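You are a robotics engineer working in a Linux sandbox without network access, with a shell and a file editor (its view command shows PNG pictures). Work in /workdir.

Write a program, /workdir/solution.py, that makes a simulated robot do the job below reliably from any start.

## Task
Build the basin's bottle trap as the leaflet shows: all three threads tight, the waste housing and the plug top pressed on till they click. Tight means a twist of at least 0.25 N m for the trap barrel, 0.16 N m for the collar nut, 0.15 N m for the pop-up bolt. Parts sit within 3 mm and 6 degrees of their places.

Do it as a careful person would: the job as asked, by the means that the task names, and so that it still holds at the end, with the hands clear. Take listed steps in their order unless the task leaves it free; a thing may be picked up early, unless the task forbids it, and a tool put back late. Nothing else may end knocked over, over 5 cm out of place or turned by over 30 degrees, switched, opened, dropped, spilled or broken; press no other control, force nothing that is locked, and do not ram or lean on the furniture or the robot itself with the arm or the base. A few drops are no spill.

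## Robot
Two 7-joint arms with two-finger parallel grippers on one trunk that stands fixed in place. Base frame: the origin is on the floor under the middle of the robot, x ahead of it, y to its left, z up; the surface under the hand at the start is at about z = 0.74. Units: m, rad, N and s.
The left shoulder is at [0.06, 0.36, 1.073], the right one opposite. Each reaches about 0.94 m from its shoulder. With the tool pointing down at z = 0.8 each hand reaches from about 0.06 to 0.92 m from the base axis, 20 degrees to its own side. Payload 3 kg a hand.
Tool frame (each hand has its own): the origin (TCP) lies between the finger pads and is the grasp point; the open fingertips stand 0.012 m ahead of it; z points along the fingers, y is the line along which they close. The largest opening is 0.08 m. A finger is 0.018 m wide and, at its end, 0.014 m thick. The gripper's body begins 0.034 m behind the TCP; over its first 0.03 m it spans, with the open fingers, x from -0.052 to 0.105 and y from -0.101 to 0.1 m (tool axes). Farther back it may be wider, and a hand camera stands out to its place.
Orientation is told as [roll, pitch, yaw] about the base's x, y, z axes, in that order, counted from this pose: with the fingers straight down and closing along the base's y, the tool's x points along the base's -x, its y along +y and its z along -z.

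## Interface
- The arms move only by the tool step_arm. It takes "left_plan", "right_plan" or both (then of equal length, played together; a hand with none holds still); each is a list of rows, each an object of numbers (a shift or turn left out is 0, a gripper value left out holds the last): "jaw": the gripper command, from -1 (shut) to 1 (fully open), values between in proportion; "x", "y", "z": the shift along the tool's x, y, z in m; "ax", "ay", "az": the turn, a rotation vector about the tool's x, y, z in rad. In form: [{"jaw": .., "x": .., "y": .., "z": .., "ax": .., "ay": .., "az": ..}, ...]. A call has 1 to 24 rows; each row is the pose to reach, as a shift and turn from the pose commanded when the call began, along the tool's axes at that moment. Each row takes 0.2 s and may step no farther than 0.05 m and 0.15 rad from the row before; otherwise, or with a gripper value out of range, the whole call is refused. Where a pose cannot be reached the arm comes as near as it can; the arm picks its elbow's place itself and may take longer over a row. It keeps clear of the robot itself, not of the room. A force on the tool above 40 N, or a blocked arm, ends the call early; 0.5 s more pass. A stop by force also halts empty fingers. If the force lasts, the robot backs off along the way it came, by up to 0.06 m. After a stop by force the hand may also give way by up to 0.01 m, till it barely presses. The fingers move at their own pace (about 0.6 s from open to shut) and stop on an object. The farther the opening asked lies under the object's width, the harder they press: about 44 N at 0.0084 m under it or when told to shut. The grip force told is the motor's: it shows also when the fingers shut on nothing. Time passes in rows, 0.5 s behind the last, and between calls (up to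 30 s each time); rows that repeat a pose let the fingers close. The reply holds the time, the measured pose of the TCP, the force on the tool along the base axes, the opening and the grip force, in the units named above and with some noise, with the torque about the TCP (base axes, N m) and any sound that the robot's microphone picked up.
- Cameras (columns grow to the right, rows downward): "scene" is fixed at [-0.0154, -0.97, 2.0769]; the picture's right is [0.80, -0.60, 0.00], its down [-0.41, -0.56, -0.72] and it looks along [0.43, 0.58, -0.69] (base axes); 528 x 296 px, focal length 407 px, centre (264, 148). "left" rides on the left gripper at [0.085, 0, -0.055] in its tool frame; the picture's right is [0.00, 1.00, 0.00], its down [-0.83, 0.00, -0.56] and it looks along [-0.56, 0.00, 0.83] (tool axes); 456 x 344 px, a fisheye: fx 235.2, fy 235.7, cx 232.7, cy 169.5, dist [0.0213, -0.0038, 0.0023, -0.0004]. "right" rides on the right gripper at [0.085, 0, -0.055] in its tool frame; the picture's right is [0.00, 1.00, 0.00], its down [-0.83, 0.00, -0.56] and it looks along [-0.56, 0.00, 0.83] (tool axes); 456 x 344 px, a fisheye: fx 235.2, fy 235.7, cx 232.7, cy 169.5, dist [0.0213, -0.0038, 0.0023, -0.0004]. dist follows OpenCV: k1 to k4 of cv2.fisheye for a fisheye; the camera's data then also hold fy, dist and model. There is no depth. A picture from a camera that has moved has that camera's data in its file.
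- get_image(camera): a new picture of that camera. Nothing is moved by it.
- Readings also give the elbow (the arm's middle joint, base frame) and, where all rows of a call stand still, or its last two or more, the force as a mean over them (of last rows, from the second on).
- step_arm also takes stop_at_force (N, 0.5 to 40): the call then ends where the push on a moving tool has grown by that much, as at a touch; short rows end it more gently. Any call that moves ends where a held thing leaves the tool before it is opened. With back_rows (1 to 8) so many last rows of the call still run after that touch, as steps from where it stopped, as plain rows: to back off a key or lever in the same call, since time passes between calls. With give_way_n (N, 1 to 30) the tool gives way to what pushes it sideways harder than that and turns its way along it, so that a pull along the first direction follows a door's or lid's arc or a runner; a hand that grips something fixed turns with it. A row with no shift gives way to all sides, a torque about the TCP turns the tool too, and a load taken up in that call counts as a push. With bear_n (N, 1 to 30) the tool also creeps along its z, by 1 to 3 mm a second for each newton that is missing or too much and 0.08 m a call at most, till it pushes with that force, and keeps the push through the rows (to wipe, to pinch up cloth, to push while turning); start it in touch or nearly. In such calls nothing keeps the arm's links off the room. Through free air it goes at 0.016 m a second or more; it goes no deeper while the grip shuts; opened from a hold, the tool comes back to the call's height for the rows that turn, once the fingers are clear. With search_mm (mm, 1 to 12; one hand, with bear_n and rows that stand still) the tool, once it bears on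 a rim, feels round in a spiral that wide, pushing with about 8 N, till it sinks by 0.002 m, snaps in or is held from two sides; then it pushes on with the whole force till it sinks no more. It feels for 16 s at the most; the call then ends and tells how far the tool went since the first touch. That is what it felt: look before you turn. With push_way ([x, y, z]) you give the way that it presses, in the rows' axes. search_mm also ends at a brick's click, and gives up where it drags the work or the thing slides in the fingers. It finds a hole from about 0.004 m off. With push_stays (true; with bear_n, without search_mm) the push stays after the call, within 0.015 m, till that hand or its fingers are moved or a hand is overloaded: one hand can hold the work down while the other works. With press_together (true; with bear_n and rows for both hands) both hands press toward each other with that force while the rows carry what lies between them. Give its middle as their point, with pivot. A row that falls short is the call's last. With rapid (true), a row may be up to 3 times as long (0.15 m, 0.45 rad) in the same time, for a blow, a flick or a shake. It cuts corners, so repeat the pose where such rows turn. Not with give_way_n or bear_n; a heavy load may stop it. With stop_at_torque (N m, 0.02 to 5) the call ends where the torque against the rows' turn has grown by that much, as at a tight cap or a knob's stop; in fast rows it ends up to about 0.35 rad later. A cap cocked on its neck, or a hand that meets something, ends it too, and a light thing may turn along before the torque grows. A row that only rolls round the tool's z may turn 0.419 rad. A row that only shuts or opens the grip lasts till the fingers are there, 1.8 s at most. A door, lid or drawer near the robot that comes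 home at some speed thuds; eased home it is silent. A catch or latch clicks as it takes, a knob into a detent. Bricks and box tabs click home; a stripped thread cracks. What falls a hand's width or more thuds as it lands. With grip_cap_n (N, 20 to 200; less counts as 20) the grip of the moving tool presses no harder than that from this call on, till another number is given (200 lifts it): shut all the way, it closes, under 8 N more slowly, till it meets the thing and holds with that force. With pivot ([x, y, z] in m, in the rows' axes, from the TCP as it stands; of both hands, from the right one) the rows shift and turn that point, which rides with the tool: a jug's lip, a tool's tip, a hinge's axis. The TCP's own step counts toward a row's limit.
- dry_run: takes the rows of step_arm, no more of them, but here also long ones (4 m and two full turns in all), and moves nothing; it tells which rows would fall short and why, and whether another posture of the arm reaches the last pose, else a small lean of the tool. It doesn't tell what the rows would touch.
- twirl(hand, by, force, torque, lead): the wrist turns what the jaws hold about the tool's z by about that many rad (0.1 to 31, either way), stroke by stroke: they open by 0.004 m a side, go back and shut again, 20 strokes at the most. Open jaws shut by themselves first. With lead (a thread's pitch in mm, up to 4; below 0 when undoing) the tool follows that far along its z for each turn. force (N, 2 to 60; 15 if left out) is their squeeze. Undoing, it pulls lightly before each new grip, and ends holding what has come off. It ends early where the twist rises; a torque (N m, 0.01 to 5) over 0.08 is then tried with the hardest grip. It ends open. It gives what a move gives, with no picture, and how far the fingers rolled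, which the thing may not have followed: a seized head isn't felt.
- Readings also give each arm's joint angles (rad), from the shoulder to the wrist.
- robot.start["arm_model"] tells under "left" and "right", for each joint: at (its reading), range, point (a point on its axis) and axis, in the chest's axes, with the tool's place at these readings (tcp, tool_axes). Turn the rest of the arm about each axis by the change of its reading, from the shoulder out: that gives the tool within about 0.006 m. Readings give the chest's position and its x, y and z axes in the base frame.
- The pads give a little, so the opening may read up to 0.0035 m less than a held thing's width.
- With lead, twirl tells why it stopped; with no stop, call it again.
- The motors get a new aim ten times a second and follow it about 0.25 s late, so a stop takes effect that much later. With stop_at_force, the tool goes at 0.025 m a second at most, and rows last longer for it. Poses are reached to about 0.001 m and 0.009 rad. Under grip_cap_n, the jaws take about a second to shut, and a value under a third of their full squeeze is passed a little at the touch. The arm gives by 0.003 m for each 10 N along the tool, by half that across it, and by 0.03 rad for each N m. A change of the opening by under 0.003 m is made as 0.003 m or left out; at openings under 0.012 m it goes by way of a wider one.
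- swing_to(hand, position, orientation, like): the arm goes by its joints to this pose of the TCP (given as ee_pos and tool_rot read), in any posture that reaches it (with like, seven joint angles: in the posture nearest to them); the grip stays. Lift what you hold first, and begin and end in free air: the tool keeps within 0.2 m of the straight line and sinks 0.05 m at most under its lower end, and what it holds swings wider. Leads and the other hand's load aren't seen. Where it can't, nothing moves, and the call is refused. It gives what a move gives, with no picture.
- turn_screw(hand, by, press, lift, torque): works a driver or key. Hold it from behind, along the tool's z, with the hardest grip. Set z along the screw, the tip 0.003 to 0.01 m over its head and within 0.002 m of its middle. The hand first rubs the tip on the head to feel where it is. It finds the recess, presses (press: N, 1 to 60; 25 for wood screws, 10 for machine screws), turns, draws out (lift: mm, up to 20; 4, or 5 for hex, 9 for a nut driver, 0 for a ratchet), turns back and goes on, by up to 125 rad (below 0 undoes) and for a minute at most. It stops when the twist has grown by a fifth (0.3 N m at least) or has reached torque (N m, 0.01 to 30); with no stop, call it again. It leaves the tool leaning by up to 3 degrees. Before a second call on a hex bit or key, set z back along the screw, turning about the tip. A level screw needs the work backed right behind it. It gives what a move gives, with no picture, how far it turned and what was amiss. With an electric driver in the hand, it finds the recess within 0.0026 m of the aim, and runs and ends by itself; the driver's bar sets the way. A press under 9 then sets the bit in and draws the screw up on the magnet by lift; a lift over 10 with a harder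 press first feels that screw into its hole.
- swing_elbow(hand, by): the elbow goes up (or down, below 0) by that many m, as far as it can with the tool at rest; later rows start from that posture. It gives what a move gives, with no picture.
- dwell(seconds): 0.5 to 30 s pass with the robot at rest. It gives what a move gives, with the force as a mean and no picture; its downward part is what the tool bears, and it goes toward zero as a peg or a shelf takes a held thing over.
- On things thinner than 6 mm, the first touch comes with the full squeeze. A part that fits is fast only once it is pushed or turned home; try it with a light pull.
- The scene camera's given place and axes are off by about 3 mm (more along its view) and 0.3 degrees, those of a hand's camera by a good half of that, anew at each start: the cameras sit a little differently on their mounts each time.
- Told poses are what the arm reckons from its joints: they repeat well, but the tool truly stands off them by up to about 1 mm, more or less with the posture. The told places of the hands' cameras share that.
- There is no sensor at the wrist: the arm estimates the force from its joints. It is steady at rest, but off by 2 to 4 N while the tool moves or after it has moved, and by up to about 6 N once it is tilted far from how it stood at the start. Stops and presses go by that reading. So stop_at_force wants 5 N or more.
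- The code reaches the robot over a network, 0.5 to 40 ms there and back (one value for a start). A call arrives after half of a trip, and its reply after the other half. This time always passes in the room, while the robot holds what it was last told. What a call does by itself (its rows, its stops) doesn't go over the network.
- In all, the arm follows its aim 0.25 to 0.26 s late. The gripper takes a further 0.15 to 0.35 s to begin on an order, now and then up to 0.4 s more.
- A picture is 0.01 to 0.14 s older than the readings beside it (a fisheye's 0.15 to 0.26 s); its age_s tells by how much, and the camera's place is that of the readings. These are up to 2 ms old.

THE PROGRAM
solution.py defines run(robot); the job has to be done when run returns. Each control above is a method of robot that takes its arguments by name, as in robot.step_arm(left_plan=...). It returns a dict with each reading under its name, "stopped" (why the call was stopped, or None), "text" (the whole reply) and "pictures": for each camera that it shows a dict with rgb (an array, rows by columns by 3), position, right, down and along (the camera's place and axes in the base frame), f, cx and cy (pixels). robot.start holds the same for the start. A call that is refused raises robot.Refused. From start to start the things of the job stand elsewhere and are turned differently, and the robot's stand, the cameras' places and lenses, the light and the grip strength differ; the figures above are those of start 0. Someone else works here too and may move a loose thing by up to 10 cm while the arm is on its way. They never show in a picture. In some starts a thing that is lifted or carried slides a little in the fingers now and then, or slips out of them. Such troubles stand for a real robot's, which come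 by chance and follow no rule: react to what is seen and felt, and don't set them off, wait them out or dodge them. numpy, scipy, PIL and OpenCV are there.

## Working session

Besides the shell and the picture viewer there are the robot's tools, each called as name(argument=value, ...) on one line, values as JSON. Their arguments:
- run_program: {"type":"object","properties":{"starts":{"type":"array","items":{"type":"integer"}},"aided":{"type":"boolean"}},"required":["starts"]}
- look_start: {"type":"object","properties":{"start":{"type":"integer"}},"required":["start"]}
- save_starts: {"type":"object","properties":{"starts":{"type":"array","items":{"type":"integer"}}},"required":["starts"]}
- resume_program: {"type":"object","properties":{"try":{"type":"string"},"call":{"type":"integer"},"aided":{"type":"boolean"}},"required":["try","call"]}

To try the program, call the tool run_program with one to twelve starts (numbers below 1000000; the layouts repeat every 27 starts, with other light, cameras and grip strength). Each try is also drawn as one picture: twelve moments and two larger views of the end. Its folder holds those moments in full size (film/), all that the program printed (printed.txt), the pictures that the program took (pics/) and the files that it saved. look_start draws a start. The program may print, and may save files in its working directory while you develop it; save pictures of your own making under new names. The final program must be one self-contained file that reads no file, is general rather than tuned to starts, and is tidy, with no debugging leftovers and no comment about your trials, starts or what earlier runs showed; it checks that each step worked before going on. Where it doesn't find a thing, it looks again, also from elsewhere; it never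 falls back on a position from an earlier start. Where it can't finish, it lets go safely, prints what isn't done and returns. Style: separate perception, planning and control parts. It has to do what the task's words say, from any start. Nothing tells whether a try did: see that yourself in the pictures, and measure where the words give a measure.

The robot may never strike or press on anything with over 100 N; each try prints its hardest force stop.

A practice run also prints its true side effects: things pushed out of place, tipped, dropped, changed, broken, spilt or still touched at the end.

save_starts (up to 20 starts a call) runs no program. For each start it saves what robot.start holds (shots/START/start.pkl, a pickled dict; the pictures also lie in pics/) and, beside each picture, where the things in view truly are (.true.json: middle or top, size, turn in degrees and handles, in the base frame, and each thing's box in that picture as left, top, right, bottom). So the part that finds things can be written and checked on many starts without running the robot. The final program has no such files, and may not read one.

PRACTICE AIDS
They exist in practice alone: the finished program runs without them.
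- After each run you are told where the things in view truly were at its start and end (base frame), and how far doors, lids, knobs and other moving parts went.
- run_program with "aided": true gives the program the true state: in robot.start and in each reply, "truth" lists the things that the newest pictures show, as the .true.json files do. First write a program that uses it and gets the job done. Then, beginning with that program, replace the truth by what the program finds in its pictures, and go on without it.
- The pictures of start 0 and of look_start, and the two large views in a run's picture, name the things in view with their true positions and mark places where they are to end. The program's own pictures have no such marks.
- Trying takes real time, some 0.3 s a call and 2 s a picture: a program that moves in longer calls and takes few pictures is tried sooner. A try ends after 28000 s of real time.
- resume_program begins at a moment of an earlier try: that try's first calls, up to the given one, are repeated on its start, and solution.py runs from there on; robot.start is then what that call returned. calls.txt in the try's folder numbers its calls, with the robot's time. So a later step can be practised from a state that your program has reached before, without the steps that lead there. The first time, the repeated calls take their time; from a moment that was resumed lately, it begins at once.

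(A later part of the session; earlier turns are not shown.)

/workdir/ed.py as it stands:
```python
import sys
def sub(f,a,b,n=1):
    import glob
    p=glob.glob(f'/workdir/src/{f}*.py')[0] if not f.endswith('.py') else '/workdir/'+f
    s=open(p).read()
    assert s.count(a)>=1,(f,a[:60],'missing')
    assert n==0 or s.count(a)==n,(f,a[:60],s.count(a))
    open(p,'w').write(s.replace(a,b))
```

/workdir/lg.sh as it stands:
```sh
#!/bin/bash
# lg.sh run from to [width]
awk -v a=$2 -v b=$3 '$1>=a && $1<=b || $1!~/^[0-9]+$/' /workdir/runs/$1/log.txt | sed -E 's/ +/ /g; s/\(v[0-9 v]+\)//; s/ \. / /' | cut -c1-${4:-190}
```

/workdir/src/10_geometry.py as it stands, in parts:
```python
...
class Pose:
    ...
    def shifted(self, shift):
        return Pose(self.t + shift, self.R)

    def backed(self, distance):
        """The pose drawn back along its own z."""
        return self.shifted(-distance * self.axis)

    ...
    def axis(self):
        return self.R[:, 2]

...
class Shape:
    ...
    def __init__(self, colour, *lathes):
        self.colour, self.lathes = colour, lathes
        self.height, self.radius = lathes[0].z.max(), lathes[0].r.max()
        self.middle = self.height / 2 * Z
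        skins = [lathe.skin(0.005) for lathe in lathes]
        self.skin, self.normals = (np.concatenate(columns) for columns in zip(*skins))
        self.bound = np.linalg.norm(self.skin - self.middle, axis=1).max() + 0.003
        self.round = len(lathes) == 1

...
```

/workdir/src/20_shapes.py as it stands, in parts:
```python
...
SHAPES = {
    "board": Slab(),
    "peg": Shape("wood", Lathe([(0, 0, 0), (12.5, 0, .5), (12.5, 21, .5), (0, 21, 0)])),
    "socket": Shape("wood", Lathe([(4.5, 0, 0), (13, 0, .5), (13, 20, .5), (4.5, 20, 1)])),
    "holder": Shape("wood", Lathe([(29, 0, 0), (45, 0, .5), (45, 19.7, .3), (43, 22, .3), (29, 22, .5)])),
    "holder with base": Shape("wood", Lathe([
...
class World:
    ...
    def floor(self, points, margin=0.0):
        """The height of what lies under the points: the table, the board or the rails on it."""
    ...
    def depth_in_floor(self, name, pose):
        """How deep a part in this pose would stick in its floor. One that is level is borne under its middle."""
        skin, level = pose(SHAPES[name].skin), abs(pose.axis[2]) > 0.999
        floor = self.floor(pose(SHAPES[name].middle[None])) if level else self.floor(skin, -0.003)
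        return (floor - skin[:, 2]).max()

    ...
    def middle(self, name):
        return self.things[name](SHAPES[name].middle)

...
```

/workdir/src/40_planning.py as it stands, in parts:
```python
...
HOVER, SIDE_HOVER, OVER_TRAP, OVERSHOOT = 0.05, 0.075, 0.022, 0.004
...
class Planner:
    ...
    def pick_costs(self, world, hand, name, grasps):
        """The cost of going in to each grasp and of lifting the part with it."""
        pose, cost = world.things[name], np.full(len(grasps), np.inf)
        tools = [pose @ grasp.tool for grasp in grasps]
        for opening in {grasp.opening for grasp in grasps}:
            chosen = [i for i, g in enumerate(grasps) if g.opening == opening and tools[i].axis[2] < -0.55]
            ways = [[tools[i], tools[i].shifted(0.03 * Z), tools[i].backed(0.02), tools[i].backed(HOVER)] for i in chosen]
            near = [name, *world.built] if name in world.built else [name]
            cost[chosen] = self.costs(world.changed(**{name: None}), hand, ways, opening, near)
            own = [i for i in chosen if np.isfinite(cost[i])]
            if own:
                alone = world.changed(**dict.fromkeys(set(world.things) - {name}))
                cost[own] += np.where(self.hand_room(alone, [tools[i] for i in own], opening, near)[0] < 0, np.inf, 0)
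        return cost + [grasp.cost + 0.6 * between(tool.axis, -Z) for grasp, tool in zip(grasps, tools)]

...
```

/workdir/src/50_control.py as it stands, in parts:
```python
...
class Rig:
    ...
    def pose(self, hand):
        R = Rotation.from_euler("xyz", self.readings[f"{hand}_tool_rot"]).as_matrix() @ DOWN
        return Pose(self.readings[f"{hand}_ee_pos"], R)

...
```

```bash
cd /workdir; cat src/50_control.py
```

```text
# ======================================================================
# Control
# ======================================================================

ROWS, ROW_SHIFT, ROW_TURN, ROW_ROLL = 24, 0.04, 0.13, 0.4
TWIST_STEP, TWIST_MARGIN, GIVE = 0.14, 1.3, 0.03
TOUCH, FIRM_SQUEEZE, RING_SQUEEZE = 7.0, 200, 20
PARKED = {"left": Pose([0.52, 0.45, 1.0], DOWN), "right": Pose([0.52, -0.45, 1.0], DOWN)}


class Setback(Exception):
    """A move or a check went wrong; the step starts anew from what is then seen."""


def rows_through(poses):
    """Each pose as a shift and a turn; a turn grows past half a circle where the poses go on that way."""
    rows, last = [], np.zeros(3)
    for pose in poses:
        vector = turn_of(pose.R)
        last = min(vector, vector - 2 * np.pi * unit(vector), key=lambda choice: np.linalg.norm(choice - last))
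        rows.append(np.r_[pose.t, last])
    return np.array(rows)


def plan_of(rows):
    return [dict(zip(("x", "y", "z", "ax", "ay", "az"), map(float, row))) for row in rows]


def paced(path, step):
    """Poses one row apart along a path, gathering speed at its start and losing it toward its end."""
    gaps = np.array([a.gap(b) for a, b in pairwise(path)])
    marks = np.r_[0, np.cumsum((gaps / (step, ROW_TURN)).max(axis=1) + 1e-9)]
    speeds = np.zeros(0)
    while speeds.sum() < marks[-1]:
        k = np.arange(len(speeds) + 1)
        speeds = np.minimum(np.minimum(0.4 * (k + 1), 0.15 * (k[::-1] + 1) ** 1.4 + 0.0015 / step), 1)
    places = np.interp(np.cumsum(speeds) / speeds.sum() * marks[-1], marks, np.arange(len(path)))
    firsts = np.minimum(places.astype(int), len(path) - 2)
    return [path[i].toward(path[i + 1], place - i) for i, place in zip(firsts, places)]


class Rig:
    """The robot's controls and readings, in terms of poses."""

    def __init__(self, robot):
        self.robot, self.readings, self.clicks = robot, dict(robot.start), 0
        self.mounts = {hand: Pose() for hand in HANDS}

    def call(self, control, **arguments):
        try:
            reply = getattr(self.robot, control)(**arguments)
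        except self.robot.Refused as refusal:
            raise Setback(f"{control} was refused: {refusal}") from refusal
        self.readings.update(reply)
        self.clicks += "heard" in reply["text"] and any(word in reply["text"] for word in ("snap", "click"))
        return reply

    def pose(self, hand):
        R = Rotation.from_euler("xyz", self.readings[f"{hand}_tool_rot"]).as_matrix() @ DOWN
        return Pose(self.readings[f"{hand}_ee_pos"], R)

    def width(self, hand):
        return self.readings[f"{hand}_width"]

    def force(self, hand):
        return np.array(self.readings[f"{hand}_contact_force"])

    def strains(self, hand, axis):
        """Three measures of the twist with which a hand turns a thing clockwise against the other hand.

        They are the torque on the one, the moment on the other about the thing's axis, and how far that one gives.
        """
        side = other(hand)
        torques = {each: self.readings[f"{each}_wrist_torque"][2] for each in HANDS}
        moment = torques[side] + np.cross(self.pose(side).t - axis, self.force(side))[2]
        return np.array([torques[hand], -moment, -azimuth(self.pose(side).axis) / GIVE])

    def look(self, hand):
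        time.sleep(0.3)
        picture = self.call("get_image", camera=hand)["pictures"][hand]
        return View(picture, hand, self.pose(hand), self.width(hand), self.mounts)

    def step(self, hand, rows, stop_at_force=None):
        """Plays rows from the pose last commanded. Returns whether the touch that was asked for ended them."""
        guard = {"stop_at_force": stop_at_force} if stop_at_force else {}
        stopped = self.call("step_arm", **{f"{hand}_plan": plan_of(rows)}, **guard)["stopped"]
        if stopped and not (stop_at_force and "as was asked" in stopped):
            raise Setback(stopped)
        return bool(stopped)

    def follow(self, hand, poses, stop_at_force=None):
        """Takes the tool through poses one row apart. Returns whether a touch ended the way."""
        while poses:
            back = self.pose(hand).inverse()
            rows = rows_through([back @ pose for pose in poses[:ROWS]])
            leaps = np.linalg.norm(np.diff(rows[:, 3:], axis=0), axis=1) > 0.148
            count = leaps.argmax() + 1 if leaps.any() else len(rows)
            if self.step(hand, rows[:count], stop_at_force):
                return True
            distance, angle = self.pose(hand).gap(poses[count - 1])
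            if distance > 0.007 or angle > 0.05:
                raise Setback(f"the {hand} arm fell short of its aim")
            poses = poses[count:]
        return False

    def move(self, hand, goal, step=ROW_SHIFT / 2, stop_at_force=None):
        return self.follow(hand, paced([self.pose(hand), goal], step), stop_at_force)

    def trim(self, hand, goal):
        """Corrects what a move has left over, as long as that helps."""
        before = np.inf
        for _ in range(3):
            error = max(np.array(self.pose(hand).gap(goal)) / (0.0005, 0.007))
            if error < 1 or error > 0.8 * before:
                return
            self.move(hand, goal)
            before = error

    def feel(self, hand, goal, step=0.004, force=TOUCH):
        """Moves slowly toward the goal till something stops the hand twice. Returns how far short it stands."""
        short = np.inf
        for _ in range(5):
            touched = self.move(hand, goal, step, force)
            before, short = short, self.pose(hand).gap(goal)[0]
            if not touched or short > before - 0.001:
                break
        return short

    def reaches(self, hand, poses):
        """Whether the arm can follow these poses from where it stands."""
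        back = self.pose(hand).inverse()
        picks = np.unique(np.linspace(0, len(poses) - 1, ROWS).round().astype(int))
        rows = rows_through([back @ poses[i] for i in picks])
        return "fall short" not in self.call("dry_run", **{f"{hand}_plan": plan_of(rows)})["text"]

    def push(self, hand, depth):
        """Lowers the hand's aim, whatever holds the hand back."""
        down = -self.pose(hand).R[2]
        self.step(hand, [np.r_[down * depth * share, 0, 0, 0] for share in (0.5, 1, 1)])

    def swivel(self, hand, angle, sink=0.0):
        """Turns the hand's aim clockwise about the vertical through its pads, and lowers it on the way."""
        down = -self.pose(hand).R[2]
        axis, stride = (Z, ROW_ROLL) if down[2] > 0.9995 else (down, ROW_TURN)
        calls = int(abs(angle) / stride / (ROWS - 3)) + 1
        count = int(abs(angle) / stride / calls + 0.7) + 1
        shares = np.cumsum([0.5] + [1] * (count - 1) + [0.5]) / count / calls
        rows = [np.r_[axis * sink * s + PAD_CENTRE * (Z - turn(axis * angle * s) @ Z), axis * angle * s] for s in shares]
        for _ in range(calls):
            self.step(hand, rows)

    def set_jaws(self, hand, opening, squeeze=None):
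        cap = {"grip_cap_n": squeeze} if squeeze else {}
        self.call("step_arm", **{f"{hand}_plan": [{"jaw": float(np.clip(opening / 0.04 - 1, -1, 1))}]}, **cap)

    def grip(self, hand, width, squeeze=FIRM_SQUEEZE):
        """Shuts the fingers and checks that they hold something of this width."""
        for _ in range(2):
            self.set_jaws(hand, 0.0, squeeze)
            if self.width(hand) < width + 0.002:
                break
        if not self.holds(hand, width):
            raise Setback(f"the {hand} hand has shut to {self.width(hand):.4f} m, not to {width:.4f} m")

    def holds(self, hand, width):
        return max(width - 0.0045, 0.0018) < self.width(hand) < width + 0.003

    def swing(self, hand, goal, joints):
        angles = Rotation.from_matrix(goal.R @ DOWN).as_euler("xyz")
        self.call("swing_to", hand=hand, position=goal.t.tolist(), orientation=angles.tolist(), like=joints.tolist())


# What a hand has taken: the part, how the hand holds it now, and how it rested before.
Load = namedtuple("Load", "name grasp rested")
# Places round the aim at which a part is tried when it lands on a rim.
TRIALS = [np.zeros(3)] + [radius * heading(k * np.pi / 3 + twist)
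                          for radius, twist in ((0.0013, 0), (0.0026, np.pi / 6)) for k in (0, 3, 1, 4, 2, 5)]


class Hands:
    """Moves of the hands among the things: travelling, taking, putting, pressing and turning."""

    def __init__(self, rig, planner, world):
        self.rig, self.planner, self.world = rig, planner, world
        self.loads, self.at_work = dict.fromkeys(HANDS), dict.fromkeys(HANDS, True)

    @contextmanager
    def trying(self, hand, tool):
        """Has later plans shun this pose of the hand if what is done there ends in a setback."""
        try:
            yield
        except Setback:
            self.planner.shunned.append((hand, tool))
            raise

    def travel(self, hand, goal, opening=None, near=(), alone=True):
        """Takes a hand through the air to a pose; unless told otherwise, the other hand first leaves the board."""
        rig, load = self.rig, self.loads[hand]
        if alone and self.at_work[other(hand)] and not self._leave(other(hand)):
            self.park_both()
        if opening is not None and abs(rig.width(hand) - opening) > 0.002:
            rig.set_jaws(hand, opening)
        with self.trying(hand, goal):
            while not self._take_route(hand, goal, near):
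                if not self.at_work[hand]:
                    raise Setback(f"the {hand} hand has no free way")
                self.park(hand)
        if load and not rig.holds(hand, load.grasp.width):
            raise Setback(f"the {load.name} is no longer held")

    def _take_route(self, hand, goal, near):
        rig, load, world = self.rig, self.loads[hand], self.world
        skin = load.grasp.tool.local(SHAPES[load.name].skin[::3]) if load else None
        beside = (rig.pose(other(hand)), rig.width(other(hand)))
        routes = self.planner.routes(world, hand, rig.pose(hand), goal, rig.width(hand), skin, near, beside)
        for legs in islice(routes, 10):
            starts = [rig.pose(hand)] + [leg[-1] for leg in legs]
            poses = [pose for start, leg in zip(starts, legs) for pose in paced([start, *leg], ROW_SHIFT)]
            if rig.reaches(hand, poses):
                self.at_work[hand] = True
                rig.follow(hand, poses)
                return True
        return False

    def park(self, hand):
        if not self._leave(hand):
            raise Setback(f"the {hand} hand has no free way off the board")

    def park_both(self):
        """Takes both hands off the board; one may have to wait for the other."""
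        for hand in [hand for hand in HANDS if not self._leave(hand)]:
            self.park(hand)

    def _leave(self, hand):
        """Takes a hand off the board and brings its arm back to an easy posture. Returns whether it had a way."""
        rig, goal = self.rig, PARKED[hand]
        if not self._take_route(hand, goal, ()):
            pose = rig.pose(hand)
            inward = 0.06 * unit((self.planner.arms[hand].shoulder - pose.t) * (1, 1, 0))
            ways = [pose.shifted(shift).at_height(max(pose.t[2], z))
                    for z in (1.08, 1.03) for shift in (2 * inward, inward, 0 * Z)]
            if not any(self._take_route(hand, way, ()) for way in ways):
                return False
        easy = self.planner.arms[hand].solve([goal])[2][0]
        if np.abs(rig.readings[f"{hand}_joint angles"] - easy).max() > 0.25:
            rig.swing(hand, goal, easy)
        self.at_work[hand] = False
        return True

    def close_in(self, hand, tool, grasp, squeeze=FIRM_SQUEEZE):
        """Brings the open fingers from a hover round a part, and shuts them."""
        with self.trying(hand, tool):
            self.rig.move(hand, tool.backed(0.035), 0.01)
            self.feel_in(hand, tool.backed(0.035), tool)
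            self.rig.grip(hand, grasp.width, squeeze)

    def feel_in(self, hand, start, tool):
        """Takes the open fingers from a start straight to where they are round a part."""
        self.rig.trim(hand, start)
        if self.rig.feel(hand, tool) > 0.003:
            raise Setback("something is in the fingers' way")
        self.rig.trim(hand, tool)

    def take(self, hand, name, grasp):
        """Grips a part from a hover over it and lifts it a little."""
        tool = self.world.things[name] @ grasp.tool
        self.close_in(hand, tool, grasp, RING_SQUEEZE if name in RINGS else FIRM_SQUEEZE)
        self.loads[hand] = Load(name, grasp, self.world.things.pop(name))
        self.rig.move(hand, tool.shifted(0.03 * Z), 0.01)

    def hold_as(self, hand, held):
        """Notes the pose that a hand's load has in its tool frame."""
        load = self.loads[hand]
        self.loads[hand] = load._replace(grasp=load.grasp._replace(tool=held.inverse()))

    def let_go(self, hand, opening, back=HOVER):
        """Opens the fingers and draws them back along themselves."""
        self.rig.set_jaws(hand, opening)
        self.loads[hand] = None
        self.rig.move(hand, self.rig.pose(hand).backed(back), 0.012)

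    def lower(self, hand, tool, entry, slack):
        """Lowers what a hand holds to where the tool has this pose; entry is how far above that it may meet a rim.

        Where it stops more than the slack too high, it is raised and tried a little aside.
        If it comes nearly down at best, it is left there for the cameras to judge.
        """
        stops = []
        for offset in TRIALS:
            stops.append(self.sink(hand, tool.shifted(offset), entry + 0.003, OVERSHOOT))
            if stops[-1] < slack:
                return
        if min(stops) > 0.0045:
            raise Setback("the part does not go down to its place")
        self.sink(hand, tool.shifted(TRIALS[np.argmin(stops)]), entry + 0.003, OVERSHOOT)

    def sink(self, hand, tool, above, below):
        """Feels down from above a pose to below it. Returns how far over the pose the hand is stopped."""
        rig, start = self.rig, tool.shifted(above * Z)
        if rig.pose(hand).t[2] < start.t[2] - 0.001:
            rig.move(hand, rig.pose(hand).at_height(start.t[2]), 0.01)
        if rig.feel(hand, start) > 0.003:
            raise Setback("something is in the part's way")
        rig.trim(hand, start)
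        rig.feel(hand, tool.shifted(-below * Z), 0.003)
        return rig.pose(hand).t[2] - tool.t[2]

    def hook_over(self, hand, tool, ring):
        """Lowers a ring that is held by its wall over a rim, its far side first and deepest.

        Returns whether the arm reaches that.
        """
        rig, inward = self.rig, unit((ring.t - tool.t) * (1, 1, 0))
        steep, slight = (tool.turned(dip * np.cross(Z, inward), tool.at_height(ring.t[2]).t) for dip in (0.17, 0.08))
        beyond = steep.shifted(0.0018 * inward + 0.0065 * Z)
        if not rig.reaches(hand, [beyond.shifted(0.01 * Z), beyond]):
            return False
        self.sink(hand, beyond, 0.01, 0.0)
        for goal in (steep.shifted(0.0055 * Z), slight.shifted(0.002 * Z), slight.shifted(-OVERSHOOT * Z)):
            rig.feel(hand, goal, 0.002)
        return True

    def pass_over(self, giver, part, grasp):
        """Holds a load out in this pose, takes it with the other hand and draws the first one back."""
        rig, taker, (name, given, _) = self.rig, other(giver), self.loads[giver]
        self.travel(giver, part @ given.tool)
        rig.trim(giver, part @ given.tool)
        tool = part @ grasp.tool
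        self.travel(taker, tool.backed(SIDE_HOVER), grasp.opening, alone=False)
        try:
            self.close_in(taker, tool, grasp)
        except Setback:
            self.let_go(taker, grasp.opening, SIDE_HOVER)
            raise
        self.loads[taker] = Load(name, grasp, Pose())
        self.let_go(giver, release_opening(given), SIDE_HOVER)

    def press(self, hand, tool, force, till_click=False):
        """Presses with the fingertips on what lies at the tool's pose. Returns whether it clicked."""
        rig, clicks, pushed = self.rig, self.rig.clicks, 0.0
        rig.move(hand, tool.shifted(0.008 * Z), 0.01)
        rig.trim(hand, tool.shifted(0.008 * Z))
        unloaded = rig.force(hand)[2]
        rig.feel(hand, tool.shifted(-0.012 * Z), 0.003)
        try:
            while rig.force(hand)[2] - unloaded < force and pushed < 0.04 and not (till_click and rig.clicks > clicks):
                rig.push(hand, 0.0025)
                pushed += 0.0025
        finally:
            rig.push(hand, -pushed - 0.002)
            rig.move(hand, tool.shifted(HOVER * Z), 0.012)
        return rig.clicks > clicks

    def stroke_start(self, name, sweep):
        return Pose(self.world.things[name].t) @ sweep.first

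    def come_round(self, name, sweep):
        """Brings the open fingers from a hover down round a part, ready for a stroke."""
        tool = self.stroke_start(name, sweep)
        with self.trying(sweep.hand, tool):
            self.feel_in(sweep.hand, tool.shifted(HOVER * Z), tool)

    def rise_from(self, name, hand):
        """Opens the fingers round a part on the trap and lifts them off."""
        self.rig.set_jaws(hand, HOLDS[name][0] + 0.012)
        self.rig.move(hand, self.rig.pose(hand).shifted(HOVER * Z), 0.012)

    def swing_back(self, name, sweep, angle):
        """Opens the fingers after a stroke and turns them back to its start."""
        self.rig.set_jaws(sweep.hand, HOLDS[name][0] + 0.012)
        self.rig.swivel(sweep.hand, -angle, -0.001)
        self.rig.trim(sweep.hand, self.stroke_start(name, sweep))

    def wind(self, name, sweep, angle):
        """Turns a threaded part clockwise, stroke by stroke, and leans on it so that the thread bites."""
        rig, hand, thread, lean = self.rig, sweep.hand, THREADS[name], 0.006
        strokes = int(np.ceil(angle / sweep.angle))
        for stroke in range(strokes):
            if stroke:
                self.swing_back(name, sweep, angle / strokes)
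            lead = np.clip(self.world.proud(name), 0, thread.pitch * angle / strokes / (2 * np.pi))
            rig.grip(hand, HOLDS[name][0], 30)
            rig.push(hand, lean)
            height = rig.pose(hand).t[2]
            rig.swivel(hand, angle / strokes, lead)
            sunk = np.clip(height - rig.pose(hand).t[2] + 0.0003, 0, lead)
            rig.push(hand, sunk - lead - lean)
            self.world.things[name] = self.world.things[name].shifted(-sunk * Z)

    def twist(self, name, sweep):
        """Twists a part against the other hand till the twist has thrice been high. Returns how high it was.

        The squeeze is so light that the fingers slip before the thread is overloaded; it grows if they slip too soon.
        """
        rig, hand, thread, axis = self.rig, sweep.hand, THREADS[name], self.world.things[name].t
        steps, squeeze = max(int(min(sweep.angle, 1.8) / TWIST_STEP), 1), thread.squeeze
        rig.call("dwell", seconds=0.5)
        unloaded, twists, level = rig.strains(hand, axis), [0.0, 0.0], 0.0
        for stroke in range(int(12 / (steps * TWIST_STEP)) + 1):
            if stroke:
                self.swing_back(name, sweep, steps * TWIST_STEP)
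            rig.grip(hand, HOLDS[name][0], squeeze)
            for _ in range(steps):
                rig.swivel(hand, TWIST_STEP)
                twists.append(np.median(rig.strains(hand, axis) - unloaded))
                level = sorted(twists[-8:])[-3]
                if level > TWIST_MARGIN * thread.twist:
                    return level
            if level > 0.7 * thread.twist:
                squeeze = min(1.25 * squeeze, FIRM_SQUEEZE)
        return level
```

```bash
cd /workdir; grep -n "PRINT" runs/051_start270/log.txt runs/051_start281/log.txt runs/051_start292/log.txt runs/051_start289/log.txt | cut -c1-170; ./lg.sh 051_start270 85 150 200 | grep -v 'travel\|_leave\|look_at\|swing' | head -50
```

```text
runs/051_start270/log.txt:127: 156    244 PRINT While fitting the barrel: something is in the fingers' way
runs/051_start270/log.txt:149: 184    298 PRINT While fitting the barrel: something is in the fingers' way
runs/051_start270/log.txt:239: 330    576 PRINT While fitting the barrel: stopped in row 6 (left hand): the held thing left the tool; the commanded pose is now the measur
runs/051_start270/log.txt:272: 374    656  PRINT The barrel is tight with a twist of 0.47 N m
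runs/051_start270/log.txt:408: 560    939  PRINT The nut is tight with a twist of 0.34 N m
runs/051_start270/log.txt:510: 681   1112 PRINT While fitting the flange: stopped in row 22 (right hand): the held thing left the tool; the commanded pose is now the meas
runs/051_start270/log.txt:599: 795   1278 PRINT While fitting the bolt: the right arm fell short of its aim
runs/051_start270/log.txt:701: 962   1539  PRINT The bolt is tight with a twist of 0.23 N m
runs/051_start270/log.txt:754:1029   1636 PRINT The trap is built
runs/051_start281/log.txt:104: 122    190 PRINT While fitting the barrel: no hand has room there
runs/051_start281/log.txt:145: 167    259 PRINT While fitting the barrel: something is in the fingers' way
runs/051_start281/log.txt:264: 335    512  PRINT The barrel is tight with a twist of 0.35 N m
runs/051_start281/log.txt:284: 361    554 PRINT While fitting the tube: stopped in row 6 (left hand): the held thing left the tool; the commanded pose is now the measured
runs/051_start281/log.txt:451: 599    905  PRINT The nut is tight with a twist of 0.23 N m
runs/051_start281/log.txt:649: 886   1343  PRINT The bolt is tight with a twist of 0.21 N m
runs/051_start281/log.txt:670: 910   1374 PRINT While fitting the plug: stopped in row 13 (right hand): the held thing left the tool; the commanded pose is now the measur
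runs/051_start281/log.txt:734: 984   1466 PRINT The trap is built
runs/051_start292/log.txt:176: 218    356 PRINT While fitting the barrel: the barrel does not sit right on the trap
runs/051_start292/log.txt:267: 359    603  PRINT The barrel is tight with a twist of 0.54 N m
runs/051_start292/log.txt:420: 568    928  PRINT The nut is tight with a twist of 0.40 N m
runs/051_start292/log.txt:614: 845   1354  PRINT The bolt is tight with a twist of 0.21 N m
runs/051_start292/log.txt:673: 921   1459 PRINT The trap is built
runs/051_start289/log.txt:218: 284    436  PRINT The barrel is tight with a twist of 0.36 N m
runs/051_start289/log.txt:286: 365    561 PRINT While fitting the nut: the nut is not where it was
runs/051_start289/log.txt:417: 563    871  PRINT The nut is tight with a twist of 0.35 N m
runs/051_start289/log.txt:628: 879   1404 PRINT While fitting the bolt: the bolt does not sit right on the trap
runs/051_start289/log.txt:669: 935   1485  PRINT The bolt is tight with a twist of 0.20 N m
runs/051_start289/log.txt:727:1012   1591 PRINT The trap is built
 86 144 fit_on_trap sieve  -> (0.5743 <740.0 69.3 751.7 t0.1 x-0>) mid[0.74, 0.0693, 0.7807] TRUTH [0.74, 0.07, 0.781] t0 y-169.0 
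 86 144 ===== seal real335 cpu43
 86 144 inspect seal
 86 144 to_trap seal -> Carry(0.0 left G<7.0 26.3 14.0 t180.0 x165>w0.0036) 
 90 150 refit seal <672.2 204.5 757.0 t0.0 x-0>  -> (0.7261 <672.4 204.4 756.7 t0.0 x-0>) mid[0.6724, 0.2044, 0.7591] TRUTH [0.672, 0.205, 0.759] t0 y-90.0 
 93 152 refit seal <672.4 204.4 756.7 t0.0 x-0>  -> (0.7722 <672.4 204.5 756.6 t0.0 x-0>) mid[0.6724, 0.2045, 0.759] TRUTH [0.672, 0.205, 0.759] t0 y-90.0 
 93 152 take left seal G<7.0 26.3 14.0 t180.0 x165>w0.0036
 95 157 feel left <679.5 230.8 770.6 t180.0 x165> -> 0.0001992 at<679.6 230.9 770.6 t179.8 x165> F[0.3, 0.6, 4.4] 
 96 159 grip left 0.0036 20 -> None w0.0037 f19.9 
 98 161 fit_held seal <0.0 -27.2 14.0 t180.0 x165>  -> (0.7331 <-0.4 -26.9 13.7 t179.8 x165>) d[-0.0004, 0.0003, -0.0003] a0.004 mid[0.6729, 0.2052, 0.7887] TRUTH [0.673, 0.206, 0.789] t1 y-89.0 
 98 161 hold_as left <-0.4 -26.9 13.7 t179.8 x165>
 98 161 put_on left seal [24]
 104 168 fit_held seal <-0.4 -26.9 13.7 t179.8 x165>  -> (0.7405 <-0.5 -26.6 13.6 t179.7 x165>) d[-0.0001, 0.0002, -0.0] a0.002 mid[0.7402, 0.0701, 0.8346] TRUTH [0.74, 0.071, 0.835] t1 y-89.0 
 104 168 hold_as left <-0.5 -26.6 13.6 t179.7 x165>
 104 168 fit_slid seal <-0.4 -26.9 13.7 t179.8 x165>  -> (0.7421 <-0.8 -26.5 13.9 t179.5 x165>) d[-0.0005, 0.0003, 0.0002] a0.006 mid[0.7406, 0.0701, 0.8343] TRUTH [0.74, 0.071, 0.835] t1 y-89.0 
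 104 168 aim_at base  ((seal <739.5 68.5 832.4 t0.2 x-46>) (seal <740.2 70.1 832.2 t0.3 x-0>)) -> True <739.9 69.9 747.8 t0.4 x-0>TRUTH [0.74, 0.07, 0.776] t0 y-90.0 
 104 168 lower left <746.7 95.4 816.0 t179.7 x165> 0.002 inf
 105 171 feel left <746.7 95.4 821.0 t179.7 x165> -> 0.000402 at<746.9 95.3 820.7 t179.5 x165> F[-0.7, 2.0, 3.2] 
 106 173 feel left <746.7 95.4 812.0 t179.7 x165> 0.003 -> 0.004229 at<747.2 95.3 816.2 t179.6 x165> F[-2.3, 3.3, 8.4] 
 106 173 sink left <746.7 95.4 816.0 t179.7 x165> 0.005 0.004 -> 0.0001931 
 106 173 let_go left 0.0125
 113 182 fit_on_trap seal  -> (0.6014 <740.4 69.9 790.1 t0.1 x-0>) mid[0.7404, 0.0699, 0.7925] TRUTH [0.74, 0.07, 0.792] t0 y-89.0 
 113 182 ===== barrel real386 cpu47
 113 182 inspect barrel
 119 188 refit barrel <757.2 179.2 780.1 t93.1 x26>  -> (0.6571 <757.3 178.8 776.5 t93.1 x26>) mid[0.7881, 0.1539, 0.7708] TRUTH [0.788, 0.154, 0.772] t93 y26.0 
 119 188 to_trap barrel -> None 
 119 188 move_aside barrel
 119 188 inspect barrel
 119 188 to_free_spot -> Carry(3.2 left G<0.0 3.0 5.0 t90.0 x90>w0.058) 
 123 194 refit barrel <757.3 178.8 779.8 t93.1 x26>  -> (0.5382 <756.2 181.2 781.5 t92.7 x25>) mid[0.7864, 0.1557, 0.775] TRUTH [0.788, 0.154, 0.772] t93 y26.0 
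 126 196 refit barrel <756.2 181.2 781.5 t92.7 x25>  -> (0.5272 <756.2 181.6 781.0 t92.0 x25>) mid[0.7861, 0.1558, 0.7745] TRUTH [0.788, 0.154, 0.772] t93 y26.0 
 126 196 take left barrel G<0.0 3.0 5.0 t90.0 x90>w0.058
 130 203 feel left <759.1 177.3 783.7 t162.6 x114> -> 0.001068 at<758.7 176.7 784.5 t162.4 x114> F[-0.4, 2.5, 1.4] 
 134 207 grip left 0.058 200 -> None w0.057 f32.6 
 136 209 fit_held barrel <5.0 0.0 3.0 t90.0 x90>  -> (0.4231 <5.2 -0.1 2.6 t89.8 x90>) d[0.0002, -0.0001, -0.0004] a0.004 mid[0.7861, 0.1561, 0.8049] TRUTH [0.788, 0.154, 0.803] t93 y28.0 
 136 209 hold_as left <5.2 -0.1 2.6 t89.8 x90>
 136 209 set_down left [89]
 140 218 feel left <698.5 307.5 773.6 t169.1 x116> 0.003 -> 0.009829 at<698.6 308.0 783.4 t169.2 x116> F[-2.2, 0.3, 0.4] 
 140 218 let_go left 0.067
 143 221 refit barrel <695.8 312.4 780.9 t90.2 x26>  -> (0.509 <699.1 312.0 781.0 t92.3 x28>) mid[0.7305, 0.288, 0.7748] TRUTH [0.733, 0.286, 0.772] t93 y29.0 
 143 221 inspect barrel
 143 221 to_trap barrel -> Carry(2.4 left G<-4.2 4.2 73.7 t115.0 x-45>w0.04) 
 148 232 refit barrel <699.1 312.0 782.7 t92.3 x28>  -> (0.5737 <698.8 306.8 780.4 t95.8 x32>) mid[0.7317, 0.2851, 0.7732] TRUTH [0.733, 0.286, 0.772] t93 y29.0 
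```

```bash
cd /workdir; sed -n 175,420p src/30_perception.py
```

```text
    Returns the new poses and, for each thing, the share of its edges that were found.
    """
    names, poses, mounts = list(things), dict(things), views[0].mounts
    size, first_mount = 6 * (len(names) + len(HANDS)), 6 * len(names)
    mount_spread = [0.002, 0.002, 0.003, 0.003, 0.003, 0.003] if calibrate else [1e-9] * 6
    stiffness = np.r_[np.concatenate([spreads[n] for n in names]), np.tile(mount_spread, len(HANDS))] ** -2.0
    drift = np.zeros(size)
    if calibrate:
        drift[first_mount:] = np.concatenate([np.r_[mounts[h].t, turn_of(mounts[h].R)] for h in HANDS])
    for reach in reaches:
        blocks = []
        for k, name in enumerate(names):
            middle = poses[name](SHAPES[name].middle)
            for view in views:
                contour = Contour(view, name, poses[name], [*poses.items(), *others])
                if len(contour.points) < 6:
                    continue
                offset, clear = view.find_edges(contour.pixels, contour.normals, reach, name == "bolt")
                push = np.einsum("nij,nj->ni", contour.slopes, contour.normals)
                row, camera, m = np.zeros((len(push), size)), view.camera, first_mount + 6 * HANDS.index(view.hand)
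                row[:, 6 * k:6 * k + 6] = np.c_[push, np.cross(contour.points - middle, push)]
                row[:, m:m + 6] = -np.c_[push @ camera.R, np.cross(contour.points - camera.t, push) @ camera.R]
                blocks.append((row, offset, contour.weights * clear, contour.weights, np.full(len(push), k)))
        if not blocks:
            return poses, dict.fromkeys(names, 0.0)
        rows, offsets, weights, wanted, owners = (np.concatenate(column) for column in zip(*blocks))
        step = np.zeros(size)
        for width in (reach, reach / 2, reach / 3, reach / 3):
            trust = weights / (1 + ((offsets - rows @ step) / width) ** 2) ** 2
            step = np.linalg.solve((rows.T * trust) @ rows + np.diag(stiffness),
                                   rows.T @ (trust * offsets) - stiffness * drift)
        drift += step
        for name, change in zip(names, step.reshape(-1, 6)):
            poses[name] = poses[name].turned(change[3:], poses[name](SHAPES[name].middle)).shifted(change[:3])
        if calibrate:
            for hand, change in zip(HANDS, step[first_mount:].reshape(-1, 6)):
                mounts[hand] = mounts[hand] @ Pose(change[:3], turn(change[3:]))
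    met = np.minimum(2 * weights, wanted) * np.exp(-0.5 * ((offsets - rows @ step) / 0.7) ** 2)
    return poses, {n: met[owners == k].sum() / (wanted[owners == k].sum() + 3) for k, n in enumerate(names)}


def colour_share(name, pose, views, shifts=STILL, others=()):
    """For each shift of the pose, the share of the thing's skin in view that has its colour."""
    shape, matching, in_view = SHAPES[name], 0, 1
    for view in views:
        eye = view.camera.t
        points = shape.skin[(unit(pose.local(eye) - shape.skin) * shape.normals).sum(axis=1) > 0.4]
        points = pose(points[np.linspace(0, len(points) - 1, 48 if others else 24).astype(int)])
        for thing, place in ((name, pose), *others):
            points = points[~SHAPES[thing].hides(place.local(points), place.local(eye))]
        index, seen = view.spots(points + shifts[:, None])
        matching += (seen & view.colour_map(shape.colour).take(index)).sum(axis=1)
        in_view += seen.sum(axis=1)
    return matching / in_view


def edge_score(name, pose, views, shifts=STILL, turns=STILL, others=(), spacing=3.0):
    """How well the pictures' edges bear out the pose, for each small turn (rows) and each shift (columns)."""
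    middle, turns = pose(SHAPES[name].middle), Rotation.from_rotvec(turns).as_matrix()
    found, sought, whole = 0, 0, 1e-9
    for view in views:
        contour = Contour(view, name, pose, others, spacing, clipped=False)
        turned = np.einsum("kij,nj->kni", turns, contour.points - middle) + middle
        index, seen = view.spots(turned[:, None] + shifts[:, None])
        found += (seen * view.edge_maps(contour.tinted).take(index + contour.layers)) @ contour.weights
        sought, whole = sought + seen @ contour.weights, max(whole, contour.weights.sum())
    return found / (sought + 0.15 * whole)


def colour_factor(share):
    return np.clip(share / 0.4 - 0.4, 0, 1)


def lattice(steps, counts):
    """Vectors that are sums of whole multiples of the steps, up to the counts either way."""
    multiples = np.stack(np.meshgrid(*[np.arange(-n, n + 1) for n in counts]), axis=-1)
    return multiples.reshape(-1, len(counts)) @ np.array(steps)


def sharpen(name, pose, views, others, shift, twist):
    """Tries poses round a guess, twice and finer the second time; shift and twist are the first steps."""
    for scale, spacing in ((1.0, 7.0), (0.4, 5.0)):
        turns = lattice(pose.R.T * twist * scale, (2, 2, 0) if SHAPES[name].round else (2, 1, 1))
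        shifts = lattice(np.eye(3) * shift * scale, (3, 3, 2) if scale == 1 else (2, 2, 2))
        score = edge_score(name, pose, views, shifts, turns, others, spacing)
        score *= 1 - 0.01 * np.linalg.norm(turns, axis=1)[:, None] / twist
        k, m = np.unravel_index(score.argmax(), score.shape)
        pose = pose.turned(turns[k], pose(SHAPES[name].middle)).shifted(shifts[m])
    return pose


def likeliest(name, poses, shifts, views, others=()):
    """Of all these poses with all these shifts, the one that the edges bear out best: unshifted and shifted."""
    scores = np.array([edge_score(name, pose, views, shifts, others=others)[0] for pose in poses])
    k, m = np.unravel_index(scores.argmax(), scores.shape)
    return poses[k], poses[k].shifted(shifts[m])


def settle(name, guess, views, others, spread=FREE, known=False):
    """Fits one thing from a guess. Returns how well the pictures bear the result out, and the pose.

    The colour counts less for a thing that is known to be there, since the hand may shade it.
    """
    poses, met = fit({name: guess}, views, {name: spread}, others, (3, 2.5, 2, 1.5, 1.5))
    pose = poses[name]
    edges = max(edge_score(name, pose, views, others=others)[0, 0], 0)
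    colour = max(colour_factor(colour_share(name, pose, views)[0]), 0.7 * known)
    if SHAPES[name].round:
        pose = Pose(pose.t, axes_from(pose.axis, guess.R[:, 0]))
    return float(np.sqrt(met[name] * edges * colour)), pose


def refit(name, guess, views, world):
    """Fits a loose part near where it was last seen, and sets it on its floor if the pictures allow that."""
    shape, others = SHAPES[name], world.others(name)
    starts = (guess, sharpen(name, guess, views, others, 0.002, 0.06))
    score, pose = max((settle(name, start, views, others, known=True) for start in starts), key=itemgetter(0))
    middle, level = pose(shape.middle), nearest_rest(name, pose)
    sight = sum(unit(middle - view.camera.t) for view in views)
    choices = [(level, FLAT)] * int(shape.round and pose.gap(Pose(R=level))[1] < 0.2) + [(pose.R, GROUNDED)]
    for R, spread in choices:
        rest = Pose(middle - R @ shape.middle, R)
        lift = world.depth_in_floor(name, rest)
        if -0.006 < lift < 0.012:
            found = settle(name, rest.shifted(lift * sight / min(sight[2], -0.5)), views, others, spread, known=True)
            if found[0] > (0.75 if lift > 0.002 else 0.9) * score:
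                return found
    return score, pose


def either_way_up(name, score, pose, views, world):
    """A fitted pose or the one end for end, whichever explains more of the pictures' edges."""
    def merit(found):
        return found[0] * sum(Contour(view, name, found[1]).weights.sum() for view in views) ** 0.3

    return max((score, pose), refit(name, end_for_end(name, pose), views, world), key=merit)[1]


def fit_held(name, guess, views):
    """Fits a held part near the guess. The first view is the holding hand's; poses are in that tool's frame."""
    views, across = [view.seen_from(views[0].tool) for view in views], 0.001 if name in RINGS else 0.0004
    score, pose = settle(name, guess, views, (), (0.0007, across, 0.0007, 10 * across, 0.03, 0.008), known=True)
    return score, guess.toward(pose, 0.5)


def fit_slid(name, guess, views):
    """Fits a held part that may have slid and swung between the pads; views and poses are as in fit_held.

    A ring that is held by its wall may have tipped any way.
    """
    views = [view.seen_from(views[0].tool) for view in views]
    if name in RINGS:
        swung = [guess.turned(swing, 0.01 * Z) for swing in lattice([0.1 * X, 0.1 * Y], (7, 6))]
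        shifts, spread = lattice(0.001 * np.eye(3), (2, 1, 3)), (0.001, 0.001, 0.001, 0.04, 0.04, 0.008)
    else:
        swung = [guess.turned(angle * Y, PAD_CENTRE * Z) for angle in np.arange(-0.7, 0.71, 0.05)]
        shifts = lattice([0.001 * X, 0.001 * Z], (16, 11)) + 0.008 * Z
        shifts, spread = shifts[np.linalg.norm(shifts, axis=1) < 0.019], (0.002, 0.0004, 0.002, 0.004, 0.05, 0.008)
    return settle(name, likeliest(name, swung, shifts, views)[1], views, (), spread, known=True)


def fit_on_trap(name, views, world):
    """Fits a part that should sit on the trap's axis, at any height that it may have there and turned any way."""
    step, others, seat = STEPS[name], world.others(name), world.place_for(name, STEPS[name].seat)
    name = "stem" if name == "sieve" else name
    shifts = lattice([0.001 * X, 0.001 * Y, Z], (2, 2, 0))
    shifts = np.concatenate([shifts + z * Z for z in np.arange(0, step.entry - step.seat + 0.003, 0.0015)])
    guesses = [seat] if SHAPES[name].round else spun(seat, np.arange(0, 2 * np.pi, 0.07))
    starts = likeliest(name, guesses, shifts, views, others)
    best = max((settle(name, start, views, others, ON_TRAP, known=True) for start in starts), key=itemgetter(0))
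    if best[0] < SURE:
        starts = [starts[1], starts[1].at_height(BOARD_Z + step.entry)]
        if name in RINGS:
            high = seat.at_height(BOARD_Z + step.entry - 0.006)
            hanging = [high.turned(0.01 / SHAPES[name].radius * heading(spin), high.t) for spin in SPINS]
            starts.append(likeliest(name, hanging, lattice(0.0015 * np.eye(3), (2, 2, 2)), views, others)[1])
        for start in starts:
            askew = settle(name, sharpen(name, start, views, others, 0.003, 0.16), views, others, known=True)
            if askew[0] > 1.25 * best[0]:
                best = askew
    return best[0] * (colour_share(name, best[1], views, others=others)[0] > 0.35), best[1]


def fit_lean(views, world):
    """The turn about its foot by which the trap, believed to stand upright, leans in the holder."""
    leans = lattice([0.015 * X, 0.015 * Y], (10, 10))
    scores = [sum(edge_score(name, world.things[name].turned(lean, world.board.t), views)[0, 0]
                  for name in world.built if name in ("barrel", "nut", "housing")) for lean in leans]
    return leans[np.argmax(scores)]


def thread_ripple(pose, view):
    """How strongly the picture ripples with the pitch of the bolt's thread at the bolt's foot."""
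    heights = np.arange(0.002, 0.0105, 0.0001)
    bearings = azimuth(pose.local(view.camera.t)) + np.linspace(-0.9, 0.9, 13)
    points = pose(np.array([[0.004 * heading(b) + z * Z for z in heights] for b in bearings]))
    seen = view.shows(points) & ~SHAPES["bolt"].hides(pose.local(points).reshape(-1, 3),
                                                      pose.local(view.camera.t)).reshape(points.shape[:2])
    if seen.mean() < 0.5:
        return np.nan
    light = np.log(cv2.remap(view.light, view.project(points).astype(np.float32), None, cv2.INTER_CUBIC).clip(0) + 20)
    light -= cv2.blur(light, (int(round(THREADS["bolt"].pitch / 0.0001)) | 1, 1))
    weights = seen * np.hanning(len(heights))
    waves = np.exp(2j * np.pi * np.outer(heights, np.linspace(0.92, 1.08, 5)) / THREADS["bolt"].pitch)
    lines = (light * weights) @ waves / weights.sum()
    return 100 * max(np.abs(np.exp(1j * lag * bearings) @ lines).max() for lag in np.arange(-3, 3.1, 0.5))


def best_views(views, point, count):
    """The nearest of the views that have the point in their picture."""
    near = [v for v in views if between(unit(point - v.camera.t), v.camera.axis) < 1.0]
    return sorted(near, key=lambda v: np.linalg.norm(point - v.camera.t) + 0.1 * (not v.shows(point)))[:count]


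def resting_poses(name, tilt):
    """The thing's poses on a floor at height 0 with its middle over the origin, for a tilt in degrees."""
    shape, level = SHAPES[name], tilt in (0, 180)
    rolls = (0,) if shape.round or level else (np.pi / 2 - 0.19, 0.19 - np.pi / 2)
    for yaw in np.linspace(0, 2 * np.pi, 1 if shape.round and level else 24, endpoint=False):
        for roll in rolls:
            R = turn(yaw * Z) @ turn(np.radians(tilt) * Y) @ turn(roll * Z)
            middle = R @ shape.middle
            yield Pose([-middle[0], -middle[1], -(shape.skin @ R[2]).min()], R)


def nearest_rest(name, pose):
    """The axes nearest to the pose's with which a part stands or lies on a level floor."""
    up = pose.R[2]
    ups = [rest.R[2] for tilt in set(RESTS[name]) & {0, 90, 180} for rest in resting_poses(name, tilt)]
    if SHAPES[name].round:
        ups = [np.hypot(u[0], u[1]) * heading(azimuth(up)) + u[2] * Z for u in ups]
    best = max(ups, key=lambda u: u @ up)
    return pose.R @ turn(unit(np.cross(best, up)) * between(best, up))


def dropped(name, pose, world):
    """The pose in which a part comes to rest when it is let go in this one just over its floor."""
    R = nearest_rest(name, pose)
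    rest = Pose(pose(SHAPES[name].middle) - R @ SHAPES[name].middle, R)
    return rest.shifted(world.depth_in_floor(name, rest) * Z)


def is_possible(name, pose, world):
    """Whether a thing could rest so: on the floor, and not within another."""
    skin = pose(SHAPES[name].skin)
    above, near = skin[:, 2] - world.floor(skin, -0.004), skin[:, 2] - world.floor(skin, 0.004)
```

```bash
cd /workdir; cat > tmp/e.py <<'EOF'
import sys; sys.path.insert(0,'/workdir')
from ed import sub
sub('10', """        self.skin, self.normals = (np.concatenate(columns) for columns in zip(*skins))
""", """        self.skin, self.normals = (np.concatenate(columns) for columns in zip(*skins))
        self.body = skins[0][0]
""")
sub('20', """        \"\"\"How deep a part in this pose would stick in its floor. One that is level is borne under its middle.\"\"\"
        skin, level = pose(SHAPES[name].skin), abs(pose.axis[2]) > 0.999
""", """        \"\"\"How deep a part's body would stick in its floor. One that is level is borne under its middle.\"\"\"
        skin, level = pose(SHAPES[name].body), abs(pose.axis[2]) > 0.999
""")
sub('40', """            ways = [[tools[i], tools[i].shifted(0.03 * Z), tools[i].backed(0.02), tools[i].backed(HOVER)] for i in chosen]
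""", """            ways = [[tools[i], tools[i].shifted(0.03 * Z), *map(tools[i].backed, (0.005, 0.011, 0.02, HOVER))]
                    for i in chosen]
""")
EOF
python tmp/e.py; ./lg.sh 051_start270 148 200 200 | grep -v 'travel\|_leave\|look_at\|swing' | head -40;  ./lg.sh 051_start289 868 900 200 | grep -v 'travel\|_leave\|look_at\|swing\|feel' | head -40
```

```text
 148 232 refit barrel <699.1 312.0 782.7 t92.3 x28>  -> (0.5737 <698.8 306.8 780.4 t95.8 x32>) mid[0.7317, 0.2851, 0.7732] TRUTH [0.733, 0.286, 0.772] t93 y29.0 
 151 234 refit barrel <698.8 306.8 780.4 t95.8 x32>  -> (0.555 <698.7 307.1 780.7 t96.4 x32>) mid[0.7315, 0.2855, 0.773] TRUTH [0.733, 0.286, 0.772] t93 y29.0 
 151 234 take left barrel G<-4.2 4.2 73.7 t115.0 x-45>w0.04
 156 244 feel left <733.8 242.0 777.5 t135.2 x-44> -> 0.006732 at<733.5 237.6 782.5 t135.2 x-44> F[1.3, 0.1, 0.4] 
 156 244 PRINT While fitting the barrel: something is in the fingers' way
 156 244 recover
 156 244 let_go left 0.0515 0.04
 158 247 relocate barrel [0.717, 0.2763, 0.7767]
 158 247 find barrel [0.717, 0.2763, 0.7767]
 167 264 search barrel  [0.587, 0.1463] [0.847, 0.4063] -> (0.6331 <700.1 308.5 777.5 t93.4 x30>) mid[0.7326, 0.2859, 0.7716] TRUTH [0.732, 0.286, 0.773] t93 y29.0 cpu9
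 167 264 ===== barrel real535 cpu64
 167 264 inspect barrel
 173 279 refit barrel <700.1 308.5 779.8 t93.4 x30>  -> (0.6192 <700.3 308.9 777.4 t92.8 x29>) mid[0.7322, 0.2856, 0.771] TRUTH [0.732, 0.286, 0.773] t93 y29.0 
 173 279 to_trap barrel -> Carry(2.8 left G<-4.6 4.6 69.5 t90.0 x-45>w0.04) 
 177 287 refit barrel <700.3 308.9 782.4 t92.8 x29>  -> (0.6131 <700.7 307.9 777.8 t92.7 x29>) mid[0.7331, 0.2847, 0.7741] TRUTH [0.732, 0.286, 0.773] t93 y29.0 
 180 290 refit barrel <700.7 307.9 777.8 t92.7 x29>  -> (0.5897 <700.5 308.2 778.1 t93.2 x29>) mid[0.7328, 0.2849, 0.7736] TRUTH [0.732, 0.286, 0.773] t93 y29.0 
 180 290 take left barrel G<-4.6 4.6 69.5 t90.0 x-45>w0.04
 184 298 feel left <730.3 245.0 779.4 t143.2 x-62> -> 0.007595 at<726.2 243.0 785.5 t143.3 x-62> F[-3.2, -1.5, 2.7] 
 184 298 PRINT While fitting the barrel: something is in the fingers' way
 184 298 recover
 184 298 let_go left 0.0519 0.04
 186 300 relocate barrel [0.7177, 0.2766, 0.7761]
 186 300 find barrel [0.7177, 0.2766, 0.7761]
 194 316 search barrel  [0.5877, 0.1466] [0.8477, 0.4066] -> (0.6441 <700.2 308.8 777.1 t93.5 x30>) mid[0.7326, 0.2861, 0.7712] TRUTH [0.732, 0.286, 0.773] t93 y29.0 cpu8
 194 316 ===== barrel real617 cpu77
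 194 316 inspect barrel
 200 330 refit barrel <700.2 308.8 779.7 t93.5 x30>  -> (0.6563 <700.6 308.9 777.2 t92.9 x29>) mid[0.7327, 0.2857, 0.7716] TRUTH [0.732, 0.286, 0.773] t93 y29.0 
 200 330 to_trap barrel -> Carry(4.6 left G<-1.5 2.5 71.8 t102.0 x-60>w0.04) 
 875 1390 fit_on_trap barrel  -> (0.614 <790.7 70.0 794.5 t0.2 x-118>) mid[0.7825, 0.0546, 0.8305] TRUTH [0.783, 0.055, 0.831] t0 y-119.0 cpu5
 875 1390 fit_on_trap bolt  -> (0.4984 <791.3 70.2 910.7 t0.4 x0>) mid[0.7911, 0.0703, 0.9407] TRUTH [0.791, 0.07, 0.941] t0 y-126.0 
 879 1404 fit_on_trap bolt  -> (0.494 <791.3 70.3 910.7 t0.4 x0>) mid[0.7911, 0.0703, 0.9407] TRUTH [0.791, 0.07, 0.941] t0 y-126.0 
 879 1404 PRINT While fitting the bolt: the bolt does not sit right on the trap
 879 1404 recover
 879 1404 relocate bolt [0.7911, 0.0703, 0.941]
 888 1413 fit_on_trap bolt  -> (0.4876 <791.5 70.6 910.5 t0.6 x-0>) mid[0.7913, 0.0704, 0.9405] TRUTH [0.791, 0.07, 0.941] t0 y-126.0 
 888 1413 ===== bolt real2577 cpu167
 894 1418 fit_on_trap bolt  -> (0.456 <791.6 70.6 910.9 t0.3 x-0>) mid[0.7914, 0.0706, 0.9409] TRUTH [0.791, 0.07, 0.941] t0 y-126.0 
 900 1425 fit_on_trap bolt  -> (0.5308 <792.0 70.2 910.3 t0.8 x-0>) mid[0.7916, 0.0702, 0.9403] TRUTH [0.791, 0.07, 0.941] t0 y-126.0 
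 900 1425 tighten bolt
 900 1425 outlet_turn bolt -> 0 cpu8
```

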